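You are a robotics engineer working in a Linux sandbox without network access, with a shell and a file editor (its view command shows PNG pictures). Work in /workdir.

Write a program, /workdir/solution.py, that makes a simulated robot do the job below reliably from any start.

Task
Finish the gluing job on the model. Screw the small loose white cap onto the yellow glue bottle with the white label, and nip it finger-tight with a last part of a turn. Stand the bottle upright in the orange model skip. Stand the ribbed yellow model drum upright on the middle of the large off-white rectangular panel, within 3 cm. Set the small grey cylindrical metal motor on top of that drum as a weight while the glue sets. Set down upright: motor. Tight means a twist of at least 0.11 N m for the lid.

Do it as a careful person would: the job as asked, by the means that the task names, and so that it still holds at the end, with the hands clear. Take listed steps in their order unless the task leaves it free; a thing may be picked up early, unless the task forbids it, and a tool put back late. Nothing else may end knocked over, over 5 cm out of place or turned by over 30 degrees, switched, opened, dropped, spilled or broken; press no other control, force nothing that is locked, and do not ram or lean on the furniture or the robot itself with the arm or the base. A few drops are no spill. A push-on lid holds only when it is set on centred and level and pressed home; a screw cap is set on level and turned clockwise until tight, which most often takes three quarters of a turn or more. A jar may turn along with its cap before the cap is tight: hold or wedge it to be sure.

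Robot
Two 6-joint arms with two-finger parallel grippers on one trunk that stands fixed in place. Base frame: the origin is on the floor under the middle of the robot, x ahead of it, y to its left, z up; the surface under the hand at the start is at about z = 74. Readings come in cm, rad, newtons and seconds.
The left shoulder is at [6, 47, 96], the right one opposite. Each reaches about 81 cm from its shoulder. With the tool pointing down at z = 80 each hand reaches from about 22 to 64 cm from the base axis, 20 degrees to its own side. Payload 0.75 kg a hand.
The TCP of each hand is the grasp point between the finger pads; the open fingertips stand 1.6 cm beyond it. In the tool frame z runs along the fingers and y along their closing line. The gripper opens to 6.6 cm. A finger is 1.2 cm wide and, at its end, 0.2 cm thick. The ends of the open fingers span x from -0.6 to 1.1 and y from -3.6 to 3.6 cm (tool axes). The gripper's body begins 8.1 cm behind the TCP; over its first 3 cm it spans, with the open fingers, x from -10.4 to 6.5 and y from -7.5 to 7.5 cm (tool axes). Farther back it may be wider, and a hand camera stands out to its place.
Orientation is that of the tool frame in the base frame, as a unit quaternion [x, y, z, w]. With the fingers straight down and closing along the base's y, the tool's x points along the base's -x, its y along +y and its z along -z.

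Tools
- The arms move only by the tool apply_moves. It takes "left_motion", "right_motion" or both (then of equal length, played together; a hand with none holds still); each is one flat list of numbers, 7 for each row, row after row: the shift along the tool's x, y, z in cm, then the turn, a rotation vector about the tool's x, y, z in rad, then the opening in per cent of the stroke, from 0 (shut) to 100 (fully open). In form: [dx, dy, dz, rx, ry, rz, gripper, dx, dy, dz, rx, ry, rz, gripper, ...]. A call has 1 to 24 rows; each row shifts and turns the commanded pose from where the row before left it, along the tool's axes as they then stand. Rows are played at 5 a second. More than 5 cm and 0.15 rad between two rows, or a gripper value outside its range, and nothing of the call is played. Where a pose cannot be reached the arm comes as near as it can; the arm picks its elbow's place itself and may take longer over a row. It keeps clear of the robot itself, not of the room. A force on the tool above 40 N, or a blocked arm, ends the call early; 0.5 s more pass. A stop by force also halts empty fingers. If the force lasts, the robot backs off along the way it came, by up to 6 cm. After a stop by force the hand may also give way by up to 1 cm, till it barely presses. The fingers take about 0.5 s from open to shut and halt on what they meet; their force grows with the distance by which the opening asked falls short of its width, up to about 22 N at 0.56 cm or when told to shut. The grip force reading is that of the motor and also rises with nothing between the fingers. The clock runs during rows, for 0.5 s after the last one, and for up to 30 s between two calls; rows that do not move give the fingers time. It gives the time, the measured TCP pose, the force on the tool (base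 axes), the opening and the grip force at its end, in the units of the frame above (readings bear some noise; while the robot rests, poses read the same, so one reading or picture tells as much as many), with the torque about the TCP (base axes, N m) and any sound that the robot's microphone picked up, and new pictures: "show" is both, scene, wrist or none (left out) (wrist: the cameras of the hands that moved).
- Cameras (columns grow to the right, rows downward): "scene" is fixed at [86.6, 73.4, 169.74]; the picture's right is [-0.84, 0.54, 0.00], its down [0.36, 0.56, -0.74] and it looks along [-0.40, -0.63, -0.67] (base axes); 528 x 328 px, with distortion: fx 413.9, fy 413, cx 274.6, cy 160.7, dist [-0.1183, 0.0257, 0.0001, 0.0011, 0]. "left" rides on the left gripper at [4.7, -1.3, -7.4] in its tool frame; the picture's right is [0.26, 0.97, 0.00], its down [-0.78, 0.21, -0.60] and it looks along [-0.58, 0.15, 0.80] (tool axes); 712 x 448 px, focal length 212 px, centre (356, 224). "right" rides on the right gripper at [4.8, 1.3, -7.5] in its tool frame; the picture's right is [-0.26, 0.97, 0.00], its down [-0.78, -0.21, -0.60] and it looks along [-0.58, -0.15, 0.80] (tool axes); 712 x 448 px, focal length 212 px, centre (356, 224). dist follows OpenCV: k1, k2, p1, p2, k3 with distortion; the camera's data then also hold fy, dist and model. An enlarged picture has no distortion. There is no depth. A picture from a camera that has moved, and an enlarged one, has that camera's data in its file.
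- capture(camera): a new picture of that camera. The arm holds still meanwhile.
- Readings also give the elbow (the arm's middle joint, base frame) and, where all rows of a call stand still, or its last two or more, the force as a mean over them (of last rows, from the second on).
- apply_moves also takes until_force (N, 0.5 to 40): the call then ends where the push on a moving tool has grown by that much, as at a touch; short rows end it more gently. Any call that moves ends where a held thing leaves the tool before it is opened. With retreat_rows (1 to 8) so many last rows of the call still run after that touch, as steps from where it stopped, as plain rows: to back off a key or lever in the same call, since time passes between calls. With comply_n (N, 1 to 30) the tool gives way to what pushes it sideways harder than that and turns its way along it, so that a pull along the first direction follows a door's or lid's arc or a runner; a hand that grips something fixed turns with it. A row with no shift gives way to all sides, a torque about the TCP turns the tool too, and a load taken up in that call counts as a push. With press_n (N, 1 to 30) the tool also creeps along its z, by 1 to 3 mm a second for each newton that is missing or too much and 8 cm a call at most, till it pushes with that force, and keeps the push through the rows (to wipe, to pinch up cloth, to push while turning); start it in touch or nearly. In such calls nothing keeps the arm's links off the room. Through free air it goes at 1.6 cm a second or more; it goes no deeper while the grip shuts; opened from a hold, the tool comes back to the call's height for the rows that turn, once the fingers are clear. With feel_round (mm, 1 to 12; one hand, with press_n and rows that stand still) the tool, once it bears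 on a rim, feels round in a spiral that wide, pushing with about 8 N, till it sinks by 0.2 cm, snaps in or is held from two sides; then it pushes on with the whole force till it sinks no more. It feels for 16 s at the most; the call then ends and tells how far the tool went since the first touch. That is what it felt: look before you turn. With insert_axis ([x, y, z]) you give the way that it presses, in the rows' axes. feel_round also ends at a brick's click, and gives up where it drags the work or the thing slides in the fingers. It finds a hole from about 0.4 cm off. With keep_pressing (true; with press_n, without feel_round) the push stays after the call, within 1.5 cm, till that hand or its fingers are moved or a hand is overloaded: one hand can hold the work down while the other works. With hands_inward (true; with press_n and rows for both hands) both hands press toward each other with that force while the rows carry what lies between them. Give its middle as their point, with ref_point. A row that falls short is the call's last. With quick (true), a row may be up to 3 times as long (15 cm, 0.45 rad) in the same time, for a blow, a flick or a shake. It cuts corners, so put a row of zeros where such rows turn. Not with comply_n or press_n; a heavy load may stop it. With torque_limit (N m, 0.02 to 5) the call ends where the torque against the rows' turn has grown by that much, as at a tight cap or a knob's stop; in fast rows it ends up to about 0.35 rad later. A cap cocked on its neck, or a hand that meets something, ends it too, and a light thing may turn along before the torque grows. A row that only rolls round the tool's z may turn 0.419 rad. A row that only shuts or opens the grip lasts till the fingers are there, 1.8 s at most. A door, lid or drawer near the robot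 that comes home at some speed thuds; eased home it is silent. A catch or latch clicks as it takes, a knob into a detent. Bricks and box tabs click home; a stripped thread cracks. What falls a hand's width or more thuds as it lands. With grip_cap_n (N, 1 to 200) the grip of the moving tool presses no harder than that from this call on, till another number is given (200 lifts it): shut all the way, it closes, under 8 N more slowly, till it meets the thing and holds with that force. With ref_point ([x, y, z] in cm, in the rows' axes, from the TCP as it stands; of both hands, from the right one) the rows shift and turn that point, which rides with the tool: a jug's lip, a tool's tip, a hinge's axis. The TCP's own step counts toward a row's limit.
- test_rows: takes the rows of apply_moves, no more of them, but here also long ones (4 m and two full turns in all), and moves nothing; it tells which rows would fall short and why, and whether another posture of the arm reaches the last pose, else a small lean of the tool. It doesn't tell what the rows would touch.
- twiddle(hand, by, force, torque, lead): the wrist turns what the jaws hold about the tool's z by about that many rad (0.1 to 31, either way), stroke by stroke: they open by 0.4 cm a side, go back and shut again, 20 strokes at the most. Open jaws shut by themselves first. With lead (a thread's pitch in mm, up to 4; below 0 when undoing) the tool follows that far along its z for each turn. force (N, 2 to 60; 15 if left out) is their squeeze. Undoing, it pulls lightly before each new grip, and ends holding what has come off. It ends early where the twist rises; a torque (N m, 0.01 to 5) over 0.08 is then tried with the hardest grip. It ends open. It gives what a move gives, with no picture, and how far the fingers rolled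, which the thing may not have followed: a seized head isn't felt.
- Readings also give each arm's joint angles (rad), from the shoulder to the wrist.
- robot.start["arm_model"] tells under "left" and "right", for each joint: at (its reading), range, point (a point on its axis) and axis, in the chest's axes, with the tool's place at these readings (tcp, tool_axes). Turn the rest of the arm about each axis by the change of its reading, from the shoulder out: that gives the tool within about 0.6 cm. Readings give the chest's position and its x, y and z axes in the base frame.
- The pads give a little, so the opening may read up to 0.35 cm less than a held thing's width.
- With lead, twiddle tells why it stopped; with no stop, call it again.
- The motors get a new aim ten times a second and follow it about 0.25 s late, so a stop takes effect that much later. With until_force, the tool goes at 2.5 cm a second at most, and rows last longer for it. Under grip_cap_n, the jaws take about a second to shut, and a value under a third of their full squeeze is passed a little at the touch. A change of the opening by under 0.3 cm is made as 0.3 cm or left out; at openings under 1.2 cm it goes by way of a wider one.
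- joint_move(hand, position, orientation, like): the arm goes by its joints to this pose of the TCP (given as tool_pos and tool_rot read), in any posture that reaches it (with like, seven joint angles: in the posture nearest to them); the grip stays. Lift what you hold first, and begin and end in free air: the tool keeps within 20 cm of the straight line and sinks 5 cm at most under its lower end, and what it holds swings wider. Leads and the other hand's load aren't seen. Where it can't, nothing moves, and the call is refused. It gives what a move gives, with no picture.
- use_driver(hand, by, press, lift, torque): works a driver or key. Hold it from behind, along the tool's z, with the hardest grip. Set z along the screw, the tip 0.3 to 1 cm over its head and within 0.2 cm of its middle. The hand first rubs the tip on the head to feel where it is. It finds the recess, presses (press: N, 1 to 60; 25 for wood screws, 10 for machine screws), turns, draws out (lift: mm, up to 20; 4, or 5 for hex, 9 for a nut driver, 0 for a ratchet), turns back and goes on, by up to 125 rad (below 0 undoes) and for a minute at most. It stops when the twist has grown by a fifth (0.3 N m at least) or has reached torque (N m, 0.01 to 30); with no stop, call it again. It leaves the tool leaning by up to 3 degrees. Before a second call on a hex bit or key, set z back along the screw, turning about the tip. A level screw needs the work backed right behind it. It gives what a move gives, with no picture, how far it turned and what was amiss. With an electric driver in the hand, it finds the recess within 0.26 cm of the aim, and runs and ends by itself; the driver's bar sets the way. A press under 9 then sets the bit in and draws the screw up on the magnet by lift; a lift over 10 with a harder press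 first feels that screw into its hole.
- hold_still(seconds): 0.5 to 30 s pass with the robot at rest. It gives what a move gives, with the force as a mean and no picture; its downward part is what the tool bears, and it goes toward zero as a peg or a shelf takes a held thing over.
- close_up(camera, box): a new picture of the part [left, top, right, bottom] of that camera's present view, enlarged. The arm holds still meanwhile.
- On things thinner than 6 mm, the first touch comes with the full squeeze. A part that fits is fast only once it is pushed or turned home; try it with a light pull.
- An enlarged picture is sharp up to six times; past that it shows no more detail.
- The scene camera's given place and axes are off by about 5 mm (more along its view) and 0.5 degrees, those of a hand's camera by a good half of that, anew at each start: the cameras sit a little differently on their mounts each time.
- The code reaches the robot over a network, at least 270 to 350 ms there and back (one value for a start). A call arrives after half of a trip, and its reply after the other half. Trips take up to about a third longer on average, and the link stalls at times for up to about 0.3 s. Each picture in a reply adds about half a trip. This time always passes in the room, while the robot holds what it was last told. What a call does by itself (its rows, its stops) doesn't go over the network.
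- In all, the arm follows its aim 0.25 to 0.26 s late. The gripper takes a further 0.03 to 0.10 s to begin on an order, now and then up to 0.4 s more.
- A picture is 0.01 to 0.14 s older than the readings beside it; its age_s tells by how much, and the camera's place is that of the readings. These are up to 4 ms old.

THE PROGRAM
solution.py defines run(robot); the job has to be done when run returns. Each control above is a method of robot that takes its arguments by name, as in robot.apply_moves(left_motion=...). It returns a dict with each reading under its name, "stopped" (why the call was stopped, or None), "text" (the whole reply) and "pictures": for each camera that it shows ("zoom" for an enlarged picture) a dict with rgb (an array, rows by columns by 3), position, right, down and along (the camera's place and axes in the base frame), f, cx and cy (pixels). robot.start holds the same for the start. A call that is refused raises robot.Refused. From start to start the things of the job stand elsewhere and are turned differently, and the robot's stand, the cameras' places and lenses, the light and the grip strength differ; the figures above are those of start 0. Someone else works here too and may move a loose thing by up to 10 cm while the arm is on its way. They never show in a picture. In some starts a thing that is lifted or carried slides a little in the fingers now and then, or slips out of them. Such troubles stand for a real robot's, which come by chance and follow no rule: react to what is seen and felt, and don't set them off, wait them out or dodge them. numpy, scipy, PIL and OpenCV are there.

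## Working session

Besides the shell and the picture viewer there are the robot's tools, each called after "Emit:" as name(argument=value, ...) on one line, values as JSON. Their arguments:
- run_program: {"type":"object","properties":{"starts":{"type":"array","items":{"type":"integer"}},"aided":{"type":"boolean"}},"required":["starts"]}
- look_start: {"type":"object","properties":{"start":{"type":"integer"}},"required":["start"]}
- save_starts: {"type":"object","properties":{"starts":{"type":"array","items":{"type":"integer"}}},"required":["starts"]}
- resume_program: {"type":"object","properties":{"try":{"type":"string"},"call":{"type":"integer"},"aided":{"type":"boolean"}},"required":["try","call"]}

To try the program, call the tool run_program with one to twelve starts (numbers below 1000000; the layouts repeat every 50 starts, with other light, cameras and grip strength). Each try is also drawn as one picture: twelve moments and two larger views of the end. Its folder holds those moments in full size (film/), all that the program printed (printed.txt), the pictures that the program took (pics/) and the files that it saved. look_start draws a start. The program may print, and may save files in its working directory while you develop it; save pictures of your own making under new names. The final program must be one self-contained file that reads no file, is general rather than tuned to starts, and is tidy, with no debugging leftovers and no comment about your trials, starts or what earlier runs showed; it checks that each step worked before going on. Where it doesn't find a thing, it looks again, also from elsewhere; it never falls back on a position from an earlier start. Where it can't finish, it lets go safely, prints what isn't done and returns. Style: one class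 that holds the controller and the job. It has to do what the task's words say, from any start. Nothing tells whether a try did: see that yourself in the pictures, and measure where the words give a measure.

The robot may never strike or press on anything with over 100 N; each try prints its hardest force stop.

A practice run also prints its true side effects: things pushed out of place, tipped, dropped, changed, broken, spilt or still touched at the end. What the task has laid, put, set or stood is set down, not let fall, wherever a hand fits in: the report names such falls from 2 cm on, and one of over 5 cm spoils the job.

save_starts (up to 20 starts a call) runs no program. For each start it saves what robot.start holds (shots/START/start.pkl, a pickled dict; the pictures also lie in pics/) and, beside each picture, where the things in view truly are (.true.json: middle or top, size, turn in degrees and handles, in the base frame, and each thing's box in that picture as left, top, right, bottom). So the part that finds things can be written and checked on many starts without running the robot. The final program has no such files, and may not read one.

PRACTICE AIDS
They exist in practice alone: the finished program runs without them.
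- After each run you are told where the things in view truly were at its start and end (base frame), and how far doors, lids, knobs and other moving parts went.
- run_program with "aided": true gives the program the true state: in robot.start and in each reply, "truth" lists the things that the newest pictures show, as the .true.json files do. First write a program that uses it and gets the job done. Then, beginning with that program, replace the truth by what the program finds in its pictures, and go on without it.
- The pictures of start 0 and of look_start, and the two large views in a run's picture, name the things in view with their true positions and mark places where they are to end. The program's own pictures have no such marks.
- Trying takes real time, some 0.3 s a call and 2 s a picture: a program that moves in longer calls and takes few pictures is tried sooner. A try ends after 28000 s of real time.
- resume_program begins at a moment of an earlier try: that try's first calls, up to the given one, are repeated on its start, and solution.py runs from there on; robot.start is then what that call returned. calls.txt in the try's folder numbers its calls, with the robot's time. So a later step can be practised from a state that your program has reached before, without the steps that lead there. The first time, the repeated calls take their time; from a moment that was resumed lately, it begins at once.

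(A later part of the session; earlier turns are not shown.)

```bash
cd /workdir; sed -n 1280,1700p job.py
```

```text
                cost = 3 * abs(lean) + 2 * RELAY_COST * (lean < 0 and goal[2] > BENCH_Z + 2)
                if cost >= best.cost:
                    continue
                take = best_grasp(arm, thing, lean, start, ground)
                if cost + take.cost < best.cost:
                    leave = best_grasp(arm, thing, lean, goal, ground)
                    if cost + take.cost + leave.cost < best.cost:
                        best = SimpleNamespace(cost=cost + take.cost + leave.cost, take=take, leave=leave)
        return best

    def transfer(self, thing, plan, goal, *needed):
        self.park(self.other(plan.take.arm))
        self.pick_up(thing, plan.take)
        self.carry(plan.leave, goal, *needed)
        self.set_down(plan.leave, goal())

    def deliver(self, thing):
        """Bring a thing to its goal, or to a place on the way from which another grasp takes it there."""
        start, goal = thing.position, self.goal(thing)
        for other, place in itertools.product(self.movable(thing), (start, goal)):
            if norm((other.position - place)[:2]) < other.half[0] + (place is goal) * (thing.half[0] + 0.7):
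                return self.make_room(thing, ELBOW_ROOM, place)
        ground = self.ground(thing)
        best, stop = self.plan_transfer(thing, start, goal, ground), None
        cost = best.cost
        spots = self.free_spots(thing)[::2]
        detours = 0.03 * (norm(spots - start) + norm(spots - goal) - norm(goal - start))
        for index in np.argsort(detours):
            if RELAY_COST + detours[index] < cost and norm(spots[index] - start) > 3:
                first = self.plan_transfer(thing, start, spots[index], ground)
                total = RELAY_COST + detours[index] + first.cost
                total += self.plan_transfer(thing, spots[index], goal, ground).cost if total < cost else 0
                if total < cost:
                    cost, best, stop = total, first, spots[index]
        if cost == math.inf:
            self.make_room(thing, ELBOW_ROOM, start, goal)
        elif stop is None:
            self.transfer(thing, best, lambda: self.goal(thing), self.carrier(thing))
        else:
            self.transfer(thing, best, lambda: stop)

    def movable(self, thing):
        """The things of the job that may be moved out of a thing's way."""
        return [other for other in self.things if other.round and other is not thing and other is not self.carrier(thing)
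                and not lies(other.axes) and (self.carrier(other) is thing or not self.in_place(other))]

    def make_room(self, thing, room, *places):
        """Move away what stands nearest to the places at which a thing has to be handled."""
        def distance(points):
            return np.min([norm((points - place)[..., :2]) for place in places], axis=0)
        for other in sorted(self.movable(thing), key=lambda other: distance(other.position)):
            spots = self.free_spots(other)
            spots = spots[distance(spots) > room]
            if distance(other.position) < room and len(spots):
                spots = spots[np.argsort(norm(spots - other.position))[:24:2]]
                plan, spot = min(((self.plan_transfer(other, other.position, spot), spot) for spot in spots),
                                 key=lambda option: option[0].cost + 0.03 * norm(option[1] - other.position))
                if plan.cost < math.inf:
                    return self.transfer(other, plan, lambda: spot)
        raise Setback(f"there is no room to move the {thing.name}")

    # Capping

    def plan_capping(self):
        """The best place to cap the bottle at, with the grasps of the hand that holds it and of the hand
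        that turns the cap, and the moves that bring bottle and cap to where these hands can take them."""
        bottle, ground, options = self.bottle, self.ground(self.bottle, self.cap), []
        for holder in self.arms:
            for site in [bottle.position, *self.free_spots(bottle)]:
                top = site + (NECK_TOP + 1) * UP
                cost = strain(self.other(holder), top, tool_axes(0)) + strain(self.other(holder), top + 4 * UP, tool_axes(0))
                if cost < math.inf:
                    hold = best_grasp(holder, bottle, HOLD_LEAN, site, ground, HOLD_HEIGHT)
                    distance = norm(site - bottle.position)
                    options.append((cost / 2 + hold.cost + 0.02 * distance + RELAY_COST * (distance > 0), site, hold))
        best = SimpleNamespace(cost=math.inf)
        for cost, site, hold in sorted(options, key=lambda option: option[0])[:25]:
            if cost < best.cost:
                move = None if site is bottle.position else self.plan_transfer(bottle, bottle.position, site)
                cost += 0 if move is None else move.cost / 2
            if cost < best.cost:
                plan = self.plan_cap(site, hold)
                if cost + plan.cost < best.cost:
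                    best, best.cost, best.bottle_move = plan, cost + plan.cost, move
        return best

    def plan_cap(self, site, hold):
        """Where the cap has to stand to be taken from straight above while the other hand holds the bottle."""
        cap, capper, home = self.cap, self.other(hold.arm), self.bottle.position
        if self.in_place(cap):
            return SimpleNamespace(cost=0.0, site=site, hold=hold, cap_move=None)
        position, axes = grasp_pose(hold, site)
        self.bottle.position = site
        ground = self.ground(cap, hand=[position + body @ axes.T for body in hand_bodies(hold.width)])
        options = []
        for spot in [cap.position, *self.free_spots(cap)]:
            if norm(spot - site) < 22 or spot is cap.position:
                take = best_grasp(capper, cap, 0.0, spot, ground)
                options.append((take.cost + 0.03 * norm(spot - site) + RELAY_COST * (spot is not cap.position), spot, take))
        best = SimpleNamespace(cost=math.inf)
        for cost, spot, take in sorted(options, key=lambda option: option[0])[:6]:
            if cost < best.cost:
                move = None if spot is cap.position else self.plan_transfer(cap, cap.position, spot)
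                cost += 0 if move is None else move.cost / 2
                if cost < best.cost:
                    best = SimpleNamespace(cost=cost, site=site, hold=hold, spot=spot, take=take, cap_move=move)
        self.bottle.position = home
        return best

    def free_spots(self, thing):
        """Places on the bare bench where a thing can rest well apart from the others."""
        room = thing.grip_height if lies(thing.axes) else thing.half[0]
        taken = ndimage.distance_transform_edt(self.ground(thing)[0] <= BENCH_Z) * MAP_CELL < room + 1.5
        return self.spots[~taken[cells_of(self.spots)]]

    def hold_bottle(self, grasp):
        """Take the standing bottle from the side. A level hand sees no bench, so it steers by the bottle."""
        arm, bottle = grasp.arm, self.bottle
        arm.opening = grasp.width
        steep = tool_axes(bearing(arm, bottle.position), 0.6)
        self.travel(arm, bottle.position + 7 * UP - 10 * steep[:, 2], steep)
        self.watch(arm, bottle)
        foot = bottle.position
        position, axes = grasp_pose(grasp, foot)
        self.travel(arm, position + 7 * UP, axes)
        for lift in (3.0, 0.8):
            self.settle(arm, position + lift * UP, axes, 0.4)
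            foot = self.find_neck(self.capture(arm), foot, 0.3)
            position, axes = grasp_pose(grasp, foot)
        self.grip(arm, bottle, position, axes)
        self.relax(arm, SAG / 2)

    def find_neck(self, view, foot, height_doubt):
        """Where a view puts the foot of the bottle, by the yellow part above its label."""
        fit = fit_outline([view], self.neck, foot, np.eye(3), np.diag([0.5, 0.5, height_doubt, 0.01, 0.01, 0]) ** 2, 0.6)
        if not fit.score > self.neck.telling:
            raise Setback("the bottle is not where it was")
        return fit.position

    def capping_grasp(self, hold):
        """The grasp of the cap on the neck, rolled so that its strokes keep clear of the holding hand."""
        arm, foot = self.other(hold.arm), self.bottle.position
        swing = wrap(bearing(hold.arm, foot) + hold.swing - bearing(arm, foot))
        limit = arm.limits[5, 1] - FREE_ROLL - 0.11
        return SimpleNamespace(arm=arm, lean=0.0, swing=np.clip(swing, -limit, limit) + FREE_ROLL, width=3.4)

    def set_cap_on(self, grasp):
        """Centre the cap just over the neck and press it down onto the thread; if it stays on the rim, feel round."""
        arm = grasp.arm

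        def over_neck(gap):
            return self.carry_pose(grasp, self.bottle.position + (NECK_TOP + gap) * UP, grasp.swing)
        for attempt in range(12):
            self.move(arm, over_neck(0.4), step=0.6)
            self.watch(arm, self.bottle)
            if norm((self.cap.position - self.bottle.position)[:2]) < 0.18 + 0.02 * attempt:
                for push in ({"press_n": 8}, {"press_n": 12}, {"press_n": 8, "feel_round": 4}):
                    self.play_rows(arm, [[0] * 6] * 6, **push)
                    position, axes = self.pose(arm)
                    if (position + axes @ arm.load - self.bottle.position)[2] < NECK_TOP - 0.5 * CAP_DEPTH:
                        arm.held, self.cap.position, self.cap.axes = None, self.goal(self.cap), np.eye(3)
                        return
            self.move(arm, over_neck(1.3), step=0.8, touch=True)
        raise Setback("the cap did not go onto the neck")

    def stroke_start(self, grasp):
        foot = self.bottle.position
        return foot + (NECK_TOP - 0.7 + FINGERTIP) * UP, tool_axes(bearing(grasp.arm, foot) + grasp.swing)

    def regrip_cap(self, grasp, rolled=0.0):
        """Take the cap anew, with the hand rolled so far on from the start of a stroke."""
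        arm, (position, axes) = grasp.arm, self.stroke_start(grasp)
        axes = axes @ turn([0, 0, rolled])
        self.relax(arm)
        self.set_opening(arm, grasp.width)
        self.roll(arm, turn_vector(self.pose(arm)[1].T @ axes)[2], 0.3)
        self.grip(arm, self.cap, position, axes, tolerance=0.3)

    def tighten(self, grasp):
        """Turn the cap clockwise, stroke by stroke, till its twist stops the wrist; then nip it with a fresh grip.
        A cap that binds within the first strokes may be cocked, so it is backed off and started anew."""
        arm, strokes, snug = grasp.arm, 0, False
        for _ in range(20):
            self.regrip_cap(grasp)
            if not snug:
                snug = self.roll(arm, 2 * FREE_ROLL, 0.1, torque_limit=STOP_TORQUE) or self.twist(arm) > TIGHT_TORQUE
                strokes += 1
            elif not self.nip(arm):
                snug = False
            elif strokes >= LEAST_STROKES:
                return
            else:
                for _ in range(strokes + 1):
                    self.regrip_cap(grasp, 2 * FREE_ROLL)
                    self.roll(arm, -2 * FREE_ROLL, 0.1)
                strokes, snug = 0, False
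        raise Setback("the cap does not get tight")

    def nip(self, arm):
        """Turn on in small steps till the twist is firm or the fingers slip. Gives whether the cap is tight."""
        twists = []
        for _ in range(14):
            self.roll(arm, 0.035, 0.035)
            twists.append(self.twist(arm))
            if twists[-1] > FIRM_TORQUE:
                return True
        return np.mean(twists[-7:]) > TIGHT_TORQUE

    def twist(self, arm):
        """The torque against a clockwise turn of a hand that points down."""
        return self.reading[arm.name + "_wrist_torque"][2]

    def cap_bottle(self):
        """Bring bottle and cap to where both hands can work, or if they are there, screw the cap on."""
        bottle, cap = self.bottle, self.cap
        plan = self.plan_capping()
        if plan.cost == math.inf:
            return self.make_room(cap, 2 * ELBOW_ROOM, cap.position, bottle.position)
        if plan.bottle_move is not None:
            return self.transfer(bottle, plan.bottle_move, lambda: plan.site)
        if plan.cap_move is not None:
            return self.transfer(cap, plan.cap_move, lambda: plan.spot)
        holder, grasp = plan.hold.arm, self.capping_grasp(plan.hold)
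        self.park(grasp.arm)
        self.hold_bottle(plan.hold)
        if self.in_place(cap):
            grasp.arm.opening = grasp.width
            position, axes = self.stroke_start(grasp)
            self.travel(grasp.arm, position + 3 * UP, axes)
            self.watch(grasp.arm, bottle)
        else:
            self.pick_up(cap, plan.take)
            self.carry(grasp, lambda: bottle.position + NECK_TOP * UP, bottle)
            self.set_cap_on(grasp)
        self.tighten(grasp)
        self.capped, self.things = True, self.things[:-1]
        bottle.parts[1] = cap.parts[0] + (NECK_TOP - CAP_DEPTH - 0.3) * UP
        bottle.height = bottle.parts[1][:, 2].max()
        self.let_go(grasp.arm, grasp.width, 4.0)
        self.park(grasp.arm)
        self.let_go(holder, STROKE, 7.0)
        self.park(holder)

    # The job

    def carrier(self, thing):
        """What a thing is to end on or in."""
        return {"cap": self.bottle, "bottle": self.skip, "drum": self.panel, "motor": self.drum}[thing.name]

    def goal(self, thing):
        carrier = self.carrier(thing)
        height = {"cap": NECK_TOP - CAP_DEPTH, "bottle": SKIP_FLOOR}.get(thing.name, carrier.height)
        return carrier.position + height * UP

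    def in_place(self, thing):
        if thing.position is None or self.carrier(thing).position is None:
            return False
        offset = thing.position - self.goal(thing)
        return abs(offset[2]) < 0.5 and norm(offset) < (1.0 if self.carrier(thing).round else 2.0)

    def open_steps(self):
        """What is not done yet, in its order."""
        steps = [(not lies(thing.axes), f"stand the {thing.name} up again", functools.partial(self.stand_up, thing))
                 for thing in self.things]
        steps += [(self.capped, "screw the cap on", self.cap_bottle)]
        steps += [(self.in_place(thing), f"stand the {thing.name} on the {self.carrier(thing).name}",
                   functools.partial(self.deliver, thing)) for thing in (self.bottle, self.drum, self.motor)]
        return [(words, step) for done, words, step in steps if not done]

    def grasp_lying(self, thing, spot, ground):
        """The best grasp of a lying thing at a spot; one that can stand it up is preferred."""
        heading = math.atan2(*thing.axes[1::-1, 2])
        grasps = [make_grasp(arm, thing, lean, wrap(heading - bearing(arm, spot)), thing.half[0], spot, ground)
                  for arm in self.arms for lean in (RAISING_LEAN, *LEANS)]
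        return min(grasps, key=lambda grasp: grasp.cost + (grasp.lean != RAISING_LEAN) * (RELAY_COST + abs(grasp.lean)))

    def stand_up(self, thing):
        """Stand up a thing that has fallen over, or where no grasp allows that, move it so that one does."""
        spot = grip_spot(thing)
        grasp = self.grasp_lying(thing, spot, self.ground(thing))
        if grasp.cost < math.inf:
            self.park(self.other(grasp.arm))
            self.pick_up(thing, grasp)
            self.put_aside(grasp.arm)
        elif any(norm((other.position - spot)[:2]) < ELBOW_ROOM for other in self.movable(thing)):
            self.make_room(thing, ELBOW_ROOM, spot)
        else:
            self.draw_clear(thing)

    def draw_clear(self, thing):
        """Draw a lying thing away from what it rests against, with the fingertips astride its top."""
        ground, start, spots = self.ground(thing), grip_spot(thing), self.free_spots(thing)
        spots = spots[np.argsort(norm(spots - start))[:20]]
        goal = next((spot for spot in spots if self.grasp_lying(thing, spot, ground).cost < math.inf), None)
        heading, height = math.atan2(*thing.axes[1::-1, 2]), 2 * thing.half[0] + 2.5
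        grasps = [make_grasp(arm, thing, lean, wrap(heading + flip - bearing(arm, start)), height, start, ground)
                  for arm, lean, flip in itertools.product(self.arms, LEANS, (0, math.pi))]
        grasp = min(grasps, key=lambda grasp: grasp.cost + 3 * abs(grasp.lean))
        if goal is None or grasp.cost == math.inf:
            raise Setback(f"the {thing.name} lies out of reach")
        arm, shift = grasp.arm, on_bench(goal) - on_bench(start)
        self.park(self.other(arm))
        arm.opening = thing.half[0]
        self.travel(arm, *grasp_pose(grasp, start))
        self.watch(arm, thing)
        position, axes = grasp_pose(grasp, grip_spot(thing) - 0.3 * thing.grip_height * thing.axes[:, 2])
        self.settle(arm, position, axes, 0.3)
        self.move(arm, (position - 2.0 * UP, axes), step=0.7, touch=True)
        for rows in ([[0] * 6] * 8, [np.r_[shift @ axes / 20, 0, 0, 0]] * 22):
            self.play_rows(arm, rows, press_n=8)
        thing.position = thing.position + shift
        self.let_go(arm, arm.opening, 5.0)
        self.watch(arm, thing)

    def put_aside(self, arm):
        """Stand the load right where it is, as the fingers may barely hold it, or else on a free place nearby."""
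        thing, ground, lean = arm.held, self.ground_for(arm), arm.grasp.lean
        spots, below = self.free_spots(thing), self.footing(thing, thing.position)
        spots = spots[np.argsort(norm(spots - below))] if len(spots) else below[None]
        if not lies(thing.axes):
            here = make_grasp(arm, thing, lean, swing_of(arm, self.pose(arm)[1], below), arm.grasp.height, below, ground)
            if has_landed(arm, below) or (here.cost < math.inf and self.stands_free(thing, below, ground)):
                return self.set_down(here, below)
        if lies(thing.axes) and lean != RAISING_LEAN:
            return self.lay_down(arm, spots, ground)
        lean += lies(thing.axes) * math.pi / 2
        arm.grasp, spot = min(((best_grasp(arm, thing, lean, spot, ground), spot) for spot in spots[:60]),
                              key=lambda option: option[0].cost + 0.15 * norm(option[1] - thing.position))
        if lies(thing.axes):
            self.travel(arm, *self.carry_pose(arm.grasp, spot + 2 * CARRY_HEIGHT * UP, arm.grasp.swing))
            self.watch(arm)
        self.carry(arm.grasp, lambda: spot)
        self.set_down(arm.grasp, spot)

    def stands_free(self, thing, foot, ground):
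        """Whether a thing would stand at a place with its whole foot on the bare bench or on the panel."""
        levels = ground[0][cells_of(foot + lathe((0, thing.half[0])))]
        return np.abs(levels - foot[2]).max() < 0.1 and norm(self.spots - on_bench(foot)).min() < 3

    def lay_down(self, arm, spots, ground):
        """Lay the load down on one of the spots, turned so that it can be stood up from there."""
        thing, options = arm.held, []
        for spot, swing in itertools.product(spots, np.radians([-130, -100, 100, 130])):
            grasp, later = (make_grasp(arm, thing, lean, swing, thing.half[0], spot, ground)
                            for lean in (arm.grasp.lean, RAISING_LEAN))
            options.append((grasp.cost + min(later.cost, 10) + 0.15 * norm(spot - thing.position), grasp, spot))
        _, grasp, spot = min(options, key=lambda option: option[0])
        position, axes = grasp_pose(grasp, spot)
        self.travel(arm, position + CARRY_HEIGHT * UP, axes)
        self.watch(arm)
        gap = headroom(np.vstack(bodies_of(thing)), ground[0])
        self.move(arm, (self.pose(arm)[0] - (gap + 0.3) * UP, axes), step=0.6, touch=True)
        self.leave_load(grasp, BENCH_Z + thing.half[0], tool_axes(bearing(arm, spot) + grasp.swing, math.pi / 2))

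    def clear_hands(self):
        """Stand down what a hand still holds, and bring both hands to rest, the upper one first."""
        for arm in sorted(self.arms, key=lambda arm: -self.pose(arm)[0][2]):
            thing = arm.held
            if thing is not None:
                self.take_readings(self.robot.hold_still(seconds=1.0))
                if self.grips(arm, thing):
                    self.put_aside(arm)
                else:
                    thing.position, thing.axes, arm.held = self.footing(thing, thing.position), np.eye(3), None
            if arm.opening == 0:
                self.let_go(arm, min(STROKE, arm.width + 2.4), 5.0)
            self.park(arm)

    def take_stock(self):
        """Find all things anew with all three cameras; look again from lower down if any is missing."""
        self.clear_hands()
        views = self.hand_views(LOOKOUT_Z) + self.scene_views()
        if self.survey(views):
            close = self.hand_views(LOOKOUT_Z - 7)
            lost = self.survey(views + close) and self.survey(close)
            if lost:
                raise Setback("not found: " + ", ".join(thing.name for thing in lost))

    def work(self):
        """Take the open steps in their order, and take stock after each setback and at the end.
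        Gives whether the job was then seen to be done."""
        setbacks = collections.Counter()
        known = all(thing.position is not None for thing in self.things)
        for _ in range(MOST_STEPS):
            try:
                if not known or not self.open_steps():
                    self.take_stock()
                    if not self.open_steps():
                        return True
                known = True
                self.open_steps()[0][1]()
            except self.troubles as setback:
                print("Setback:", setback)
                known = False
                setbacks[str(setback)] += 1
                if setbacks[str(setback)] >= MOST_REPEATS:
                    break
        return False

    def run(self):
        with contextlib.suppress(*self.troubles):
            self.map_bench()
        if self.spots is not None and self.work():
            return
        for _ in range(3):
            with contextlib.suppress(*self.troubles):
                self.clear_hands()
        print("Not done:", "; ".join(words for words, _ in self.open_steps()) or "the last look at the finished work")


def run(robot):
    GluingJob(robot).run()
```

```bash
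cd /workdir; cat sol_dev.py; cat dev.py | head -150; cat endview.py
```

```text
import sys; sys.path.insert(0,'/workdir')
from dev import *
def run(robot): devrun(robot)
import sys,pickle,time; sys.path.insert(0,'/workdir')
import job
from job import *
np.set_printoptions(precision=2,suppress=True,linewidth=170)
NAMES={'bottle':'glue bottle','cap':'lid','drum':'yellow model drum','motor':'drive motor','panel':'spare floor panel','skip':'model skip'}
LAST=[]
def dump_last(name='last.pkl'):
    pickle.dump(LAST,open(name,'wb')); a,f=LAST[-1]; print('last fit',a[1].name,a[2],f.position,f.score); overlay(a[0][0],[(a[1],f.position,f.axes)],'last.png')
class Spy:
    """passes calls on, keeps the truth and a log"""
    def __init__(s,robot):
        s.r=robot; s.start=robot.start; s.Refused=robot.Refused; s.truth={}; s.n=0; s.keep(robot.start)
    def keep(s,r):
        for t in r.get('truth',None) or []:
            o=s.truth.get(t['name'])
            if o and t['name'] in NAMES.values() and (norm(np.subtract(o['centre'],t['centre']))>1 or abs(o['tilt']-t['tilt'])>4): print('      truth',s.n,t['name'],o['centre'],'>',t['centre'],'tilt',t['tilt'])
            s.truth[t['name']]=t
    def __getattr__(s,name):
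        f=getattr(s.r,name)
        def g(**k):
            r=f(**k); s.n+=1; s.keep(r); s.last=r
            if r.get('stopped') or r.get('sound') or 'sound' in r['text']: print('      call',s.n,name,'STOP',r.get('stopped'),[l for l in r['text'].split('\n') if 'sound' in l or 'heard' in l])
            if 'press_n' in k: print('      call',s.n,'PRESS',k.get('feel_round'),'t',r['time_s'],[r[a+'_contact_force'] for a in('left','right')],{x:s.truth.get('lid',{}).get(x) for x in('foot_top_z','tilt')},' | '.join(l for l in r['text'].split('\n') if not l.startswith(('left_','right_','chest','time_s','truth')) and 'joints allow' not in l)[:300])
            return r
        return g
def overlay(v,items,name):
    im=v.rgb.copy(); k=2 if im.shape[1]<600 else 1.5
    im[v.clear==0]=im[v.clear==0]//2+np.array([0,0,40],np.uint8)
    im=cv2.resize(im,None,fx=k,fy=k,interpolation=cv2.INTER_CUBIC)
    for th,pos,ax in items:
        pts,n=outline(v,th,pos,ax,120)
        for p in (project(v,pos+pts@ax.T)+0.5)*k-0.5: cv2.circle(im,(int(round(p[0])),int(round(p[1]))),1,(255,0,255),-1)
    cv2.imwrite(name,im[...,::-1])
def where(J,arm): 
    p,a=J.pose(arm); return '%s %s z%s'%(arm.name,p,a[:,2])
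def save(J,name):
    r,t=J.robot,J.troubles; J.robot=J.troubles=None; pickle.dump(J,open(name,'wb')); J.robot,J.troubles=r,t; print('saved',name,'at call',r.n)
def load(robot,name):
    J=pickle.load(open(name,'rb')); J.robot=Spy(robot); J.troubles=(Setback,robot.Refused)
    for t,n in zip(J.things+[J.neck],make_things()):
        vars(t).update({k:v for k,v in vars(n).items() if k not in('position','axes') and not(k in vars(t) and t.name=='bottle' and getattr(J,'capped',0))})
    return J
def trace(J,pics=True):
    """print what the looks give and save overlays"""
    R=J.robot; cls=type(J); st={'i':0}
    if getattr(cls,'_traced',False): return
    cls._traced=True
    look0=cls.look; reg0=job.register; fit0=job.fit_outline
    def look(self,arm):
        b=self.pose(arm); s=arm.seen_at; v=look0(self,arm); st['v']=v; st['i']+=1; st['items']=[]; a=self.pose(arm)
        print('  look',st['i'],'call',self.robot.n,arm.name,a[0],'REG FAILED' if arm.seen_at is s else 'shift %s %.1fdeg'%(a[0]-b[0],np.degrees(norm(turn_vector(a[1]@b[1].T)))))
        return v
    ml0=cls.measure_load
    def measure_load(self,arm,view):
        l=arm.load.copy(); th=arm.held
        try: ml0(self,arm,view)
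        finally:
            if pics: overlay(view,[(th,th.position,th.axes)],'o%02d_load.png'%st['i'])
        t=self.robot.truth.get(NAMES[th.name],{})
        print('    load',th.name,arm.load,'d',arm.load-l,'tilt',np.degrees(np.cross(UP,th.axes[:,2]))[:2],'z %.2f'%th.position[2],'true',t.get('foot_top_z'),t.get('tilt'),'score %.2f'%st['fit'].score,'w',arm.width,'all',[round(float(f.score),2) for a,f in LAST[-6:] if a[1] is th and a[0][0] is view])
    def fit_outline(*a):
        st['fit']=fit0(*a); LAST[:]=LAST[-5:]+[(a,st['fit'])]; return st['fit']
    job.fit_outline=fit_outline
    w0=cls.watch
    def watch(self,arm,*needed):
        old={t.name:t.position.copy() for t in self.loose_things() if t.position is not None}; m=None
        try: m=w0(self,arm,*needed)
        finally:
            if pics: overlay(st['v'],[(t,t.position,t.axes) for t in self.things if t.position is not None],'o%02d.png'%st['i'])
            for t in self.loose_things():
                if t.name in old and norm(t.position-old[t.name])>0: print('    seen',t.name,t.position,'d',(t.position-old[t.name])[:2],'true',self.robot.truth.get(NAMES[t.name],{}).get('centre'))
        return m
    fn0=cls.find_neck
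    def find_neck(self,view,foot,*a):
        try: return fn0(self,view,foot,*a)
        finally:
            f=st['fit']; st['i']+=1; print('    neck call',self.robot.n,f.position,'d',f.position-foot,'score %.2f'%f.score,'cam',view.position)
            if pics: overlay(view,[(self.neck,f.position,f.axes)],'o%02d_neck.png'%st['i'])
    cls.find_neck=find_neck
    cls.look,cls.measure_load,cls.watch=look,measure_load,watch
def handpic(J,name,pts):
    v=J.scene_view(pts); im=cv2.resize(v.rgb,None,fx=2,fy=2,interpolation=cv2.INTER_CUBIC)
    for H in J.arms:
        p,a=J.pose(H)
        for b in hand_bodies(H.width): cv2.polylines(im,[cv2.convexHull((project(v,p+b@a.T)*2+.5).astype(np.int32))],True,(0,255,255))
    cv2.imwrite(name,im[...,::-1])

def tr(R,n):
    t=R.truth[NAMES[n]]; return '%s %s z%s yaw %s tilt %s %s'%(n,t['centre'][:2],t['foot_top_z'],t['yaw'],t['tilt'],{k:v for k,v in t.items() if k not in('name','centre','size','yaw','tilt','foot_top_z','box')} or '')
def say(r): print('   >>',' | '.join(l for l in r['text'].split('\n') if not l.startswith(('left_','right_','chest','time_s','truth')))[:500])
def devrun(robot,pics=False,J=None):
    import io,contextlib,traceback
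    R=Spy(robot) if J is None else J.robot; J=J or GluingJob(R); trace(J,pics); cls=type(J); brief=[]; tot=np.zeros(2)
    def wrapm(name,sv=False):
        f=getattr(cls,name)
        def g(self,*a,**k):
            if sv: save(self,'J%03d.pkl'%self.robot.n)
            d=' '.join(getattr(x,'name','') for x in a); print('==',name,d,'call',self.robot.n,'t',self.reading['time_s'])
            if name=='transfer':
                p=a[1]; s='%s %s l%d c%.1f %s>%s'%(a[0].name,p.take.arm.name[0],np.degrees(p.take.lean),p.cost,a[0].position[:2].round(),a[2]()[:2].round()); print('  ',s); brief.append(s)
            try: r=f(self,*a,**k)
            except (Setback,self.robot.Refused) as e:
                if not getattr(e,'seen',0):
                    e.seen=1; brief.append('!! %s @%d: %s'%(name,self.robot.n,e)); print(brief[-1]); traceback.print_exc(file=sys.stdout)
                    pickle.dump(LAST,open('last%03d.pkl'%self.robot.n,'wb'))
                raise
            if name in('set_cap_on','take_stock','stand_up','lay_down','draw_clear'): brief.append('%s@%d'%(name+(' '+d if name=='stand_up' else ''),self.robot.n))
            if name=='tighten': brief.append('tighten@%d cap%d bottle%d T%.2f'%(self.robot.n,*tot,self.twist(a[0].arm)))
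            return r
        setattr(cls,name,g)
    for n in('cap_bottle','deliver','take_stock','stand_up'): wrapm(n,True)
    for n in('transfer','hold_bottle','pick_up','carry','set_down','set_cap_on','tighten','put_aside','make_room','lay_down','draw_clear'): wrapm(n)
    roll0=cls.roll
    def roll(self,arm,angle,step,**k):
        def rel(): T=self.robot.truth; return np.array([T['lid']['yaw']-T['glue bottle']['yaw'],T['glue bottle']['yaw']]) if 'lid' in T and 'glue bottle' in T else np.zeros(2)
        b=rel(); r=roll0(self,arm,angle,step,**k); tot[:]+=(rel()-b+180)%360-180
        if angle>0: print('    roll %.2f'%angle,'stop' if r else '','T',self.twist(arm),tot,'q6 %.2f'%arm.q[5],'grip',self.reading[arm.name+'_grip_force'],'tip',self.pose(arm)[0]-self.bottle.position-FINGERTIP*UP)
        return r
    cls.roll=roll
    with open('log.txt','w') as f, contextlib.redirect_stdout(f):
        try: J.run() if J.bench_map is None else J.work()
        except Exception as e: traceback.print_exc(file=f); brief.append('CRASH %r'%e); save(J,'crash.pkl')
    print(' | '.join(brief)); print('open:',[w for w,_ in J.open_steps()])
import sys, glob, json, numpy as np
from PIL import Image, ImageDraw
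# usage: endview.py out.png dir:x,y ...  -> crops of the last pictures round a place
out=sys.argv[1]; rows=[]
for a in sys.argv[2:]:
    d,xy=a.split(':'); P=np.array([*map(float,xy.split(',')),80.0])
    fs=sorted(glob.glob(d+'/pics/*.json'))[-12:]
    c=[]
    for f in fs:
        j=json.load(open(f)); im=Image.open(f[:-5]+'.png').convert('RGB')
        v=P-np.array(j['position']); z=v@np.array(j['along'])
        if z<=0: continue
        u=j['f']*(v@np.array(j['right']))/z+j['cx']; w=j['f']*(v@np.array(j['down']))/z+j['cy']
        r=j['f']*9/z
        if r*0.6<u<im.width-r*0.6 and r*0.6<w<im.height-r*0.6:
            t=im.crop((int(u-r),int(w-r),int(u+r),int(w+r))).resize((200,200),Image.LANCZOS)
            ImageDraw.Draw(t).text((2,2),d[-8:]+' '+f.split('/')[-1][:-5],fill=(0,255,255))
            c.append((('zoom' in f), r, t))
    z=[x for x in c if x[0]]; h=[x for x in c if not x[0]]
    rows.append([x[2] for x in sorted(z,key=lambda x:-x[1])[:1]]+[x[2] for x in sorted(h,key=lambda x:-x[1])[:1]])
n=len(rows); cols=min(n,6); R=(n+cols-1)//cols
M=Image.new('RGB',(200*cols,400*R))
for i,r in enumerate(rows):
    for k,t in enumerate(r): M.paste(t,(200*(i%cols),400*(i//cols)+200*k))
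M.save(out)
```

```bash
cd /workdir; cp sol_dev.py solution.py
```

```text
(no output)
```

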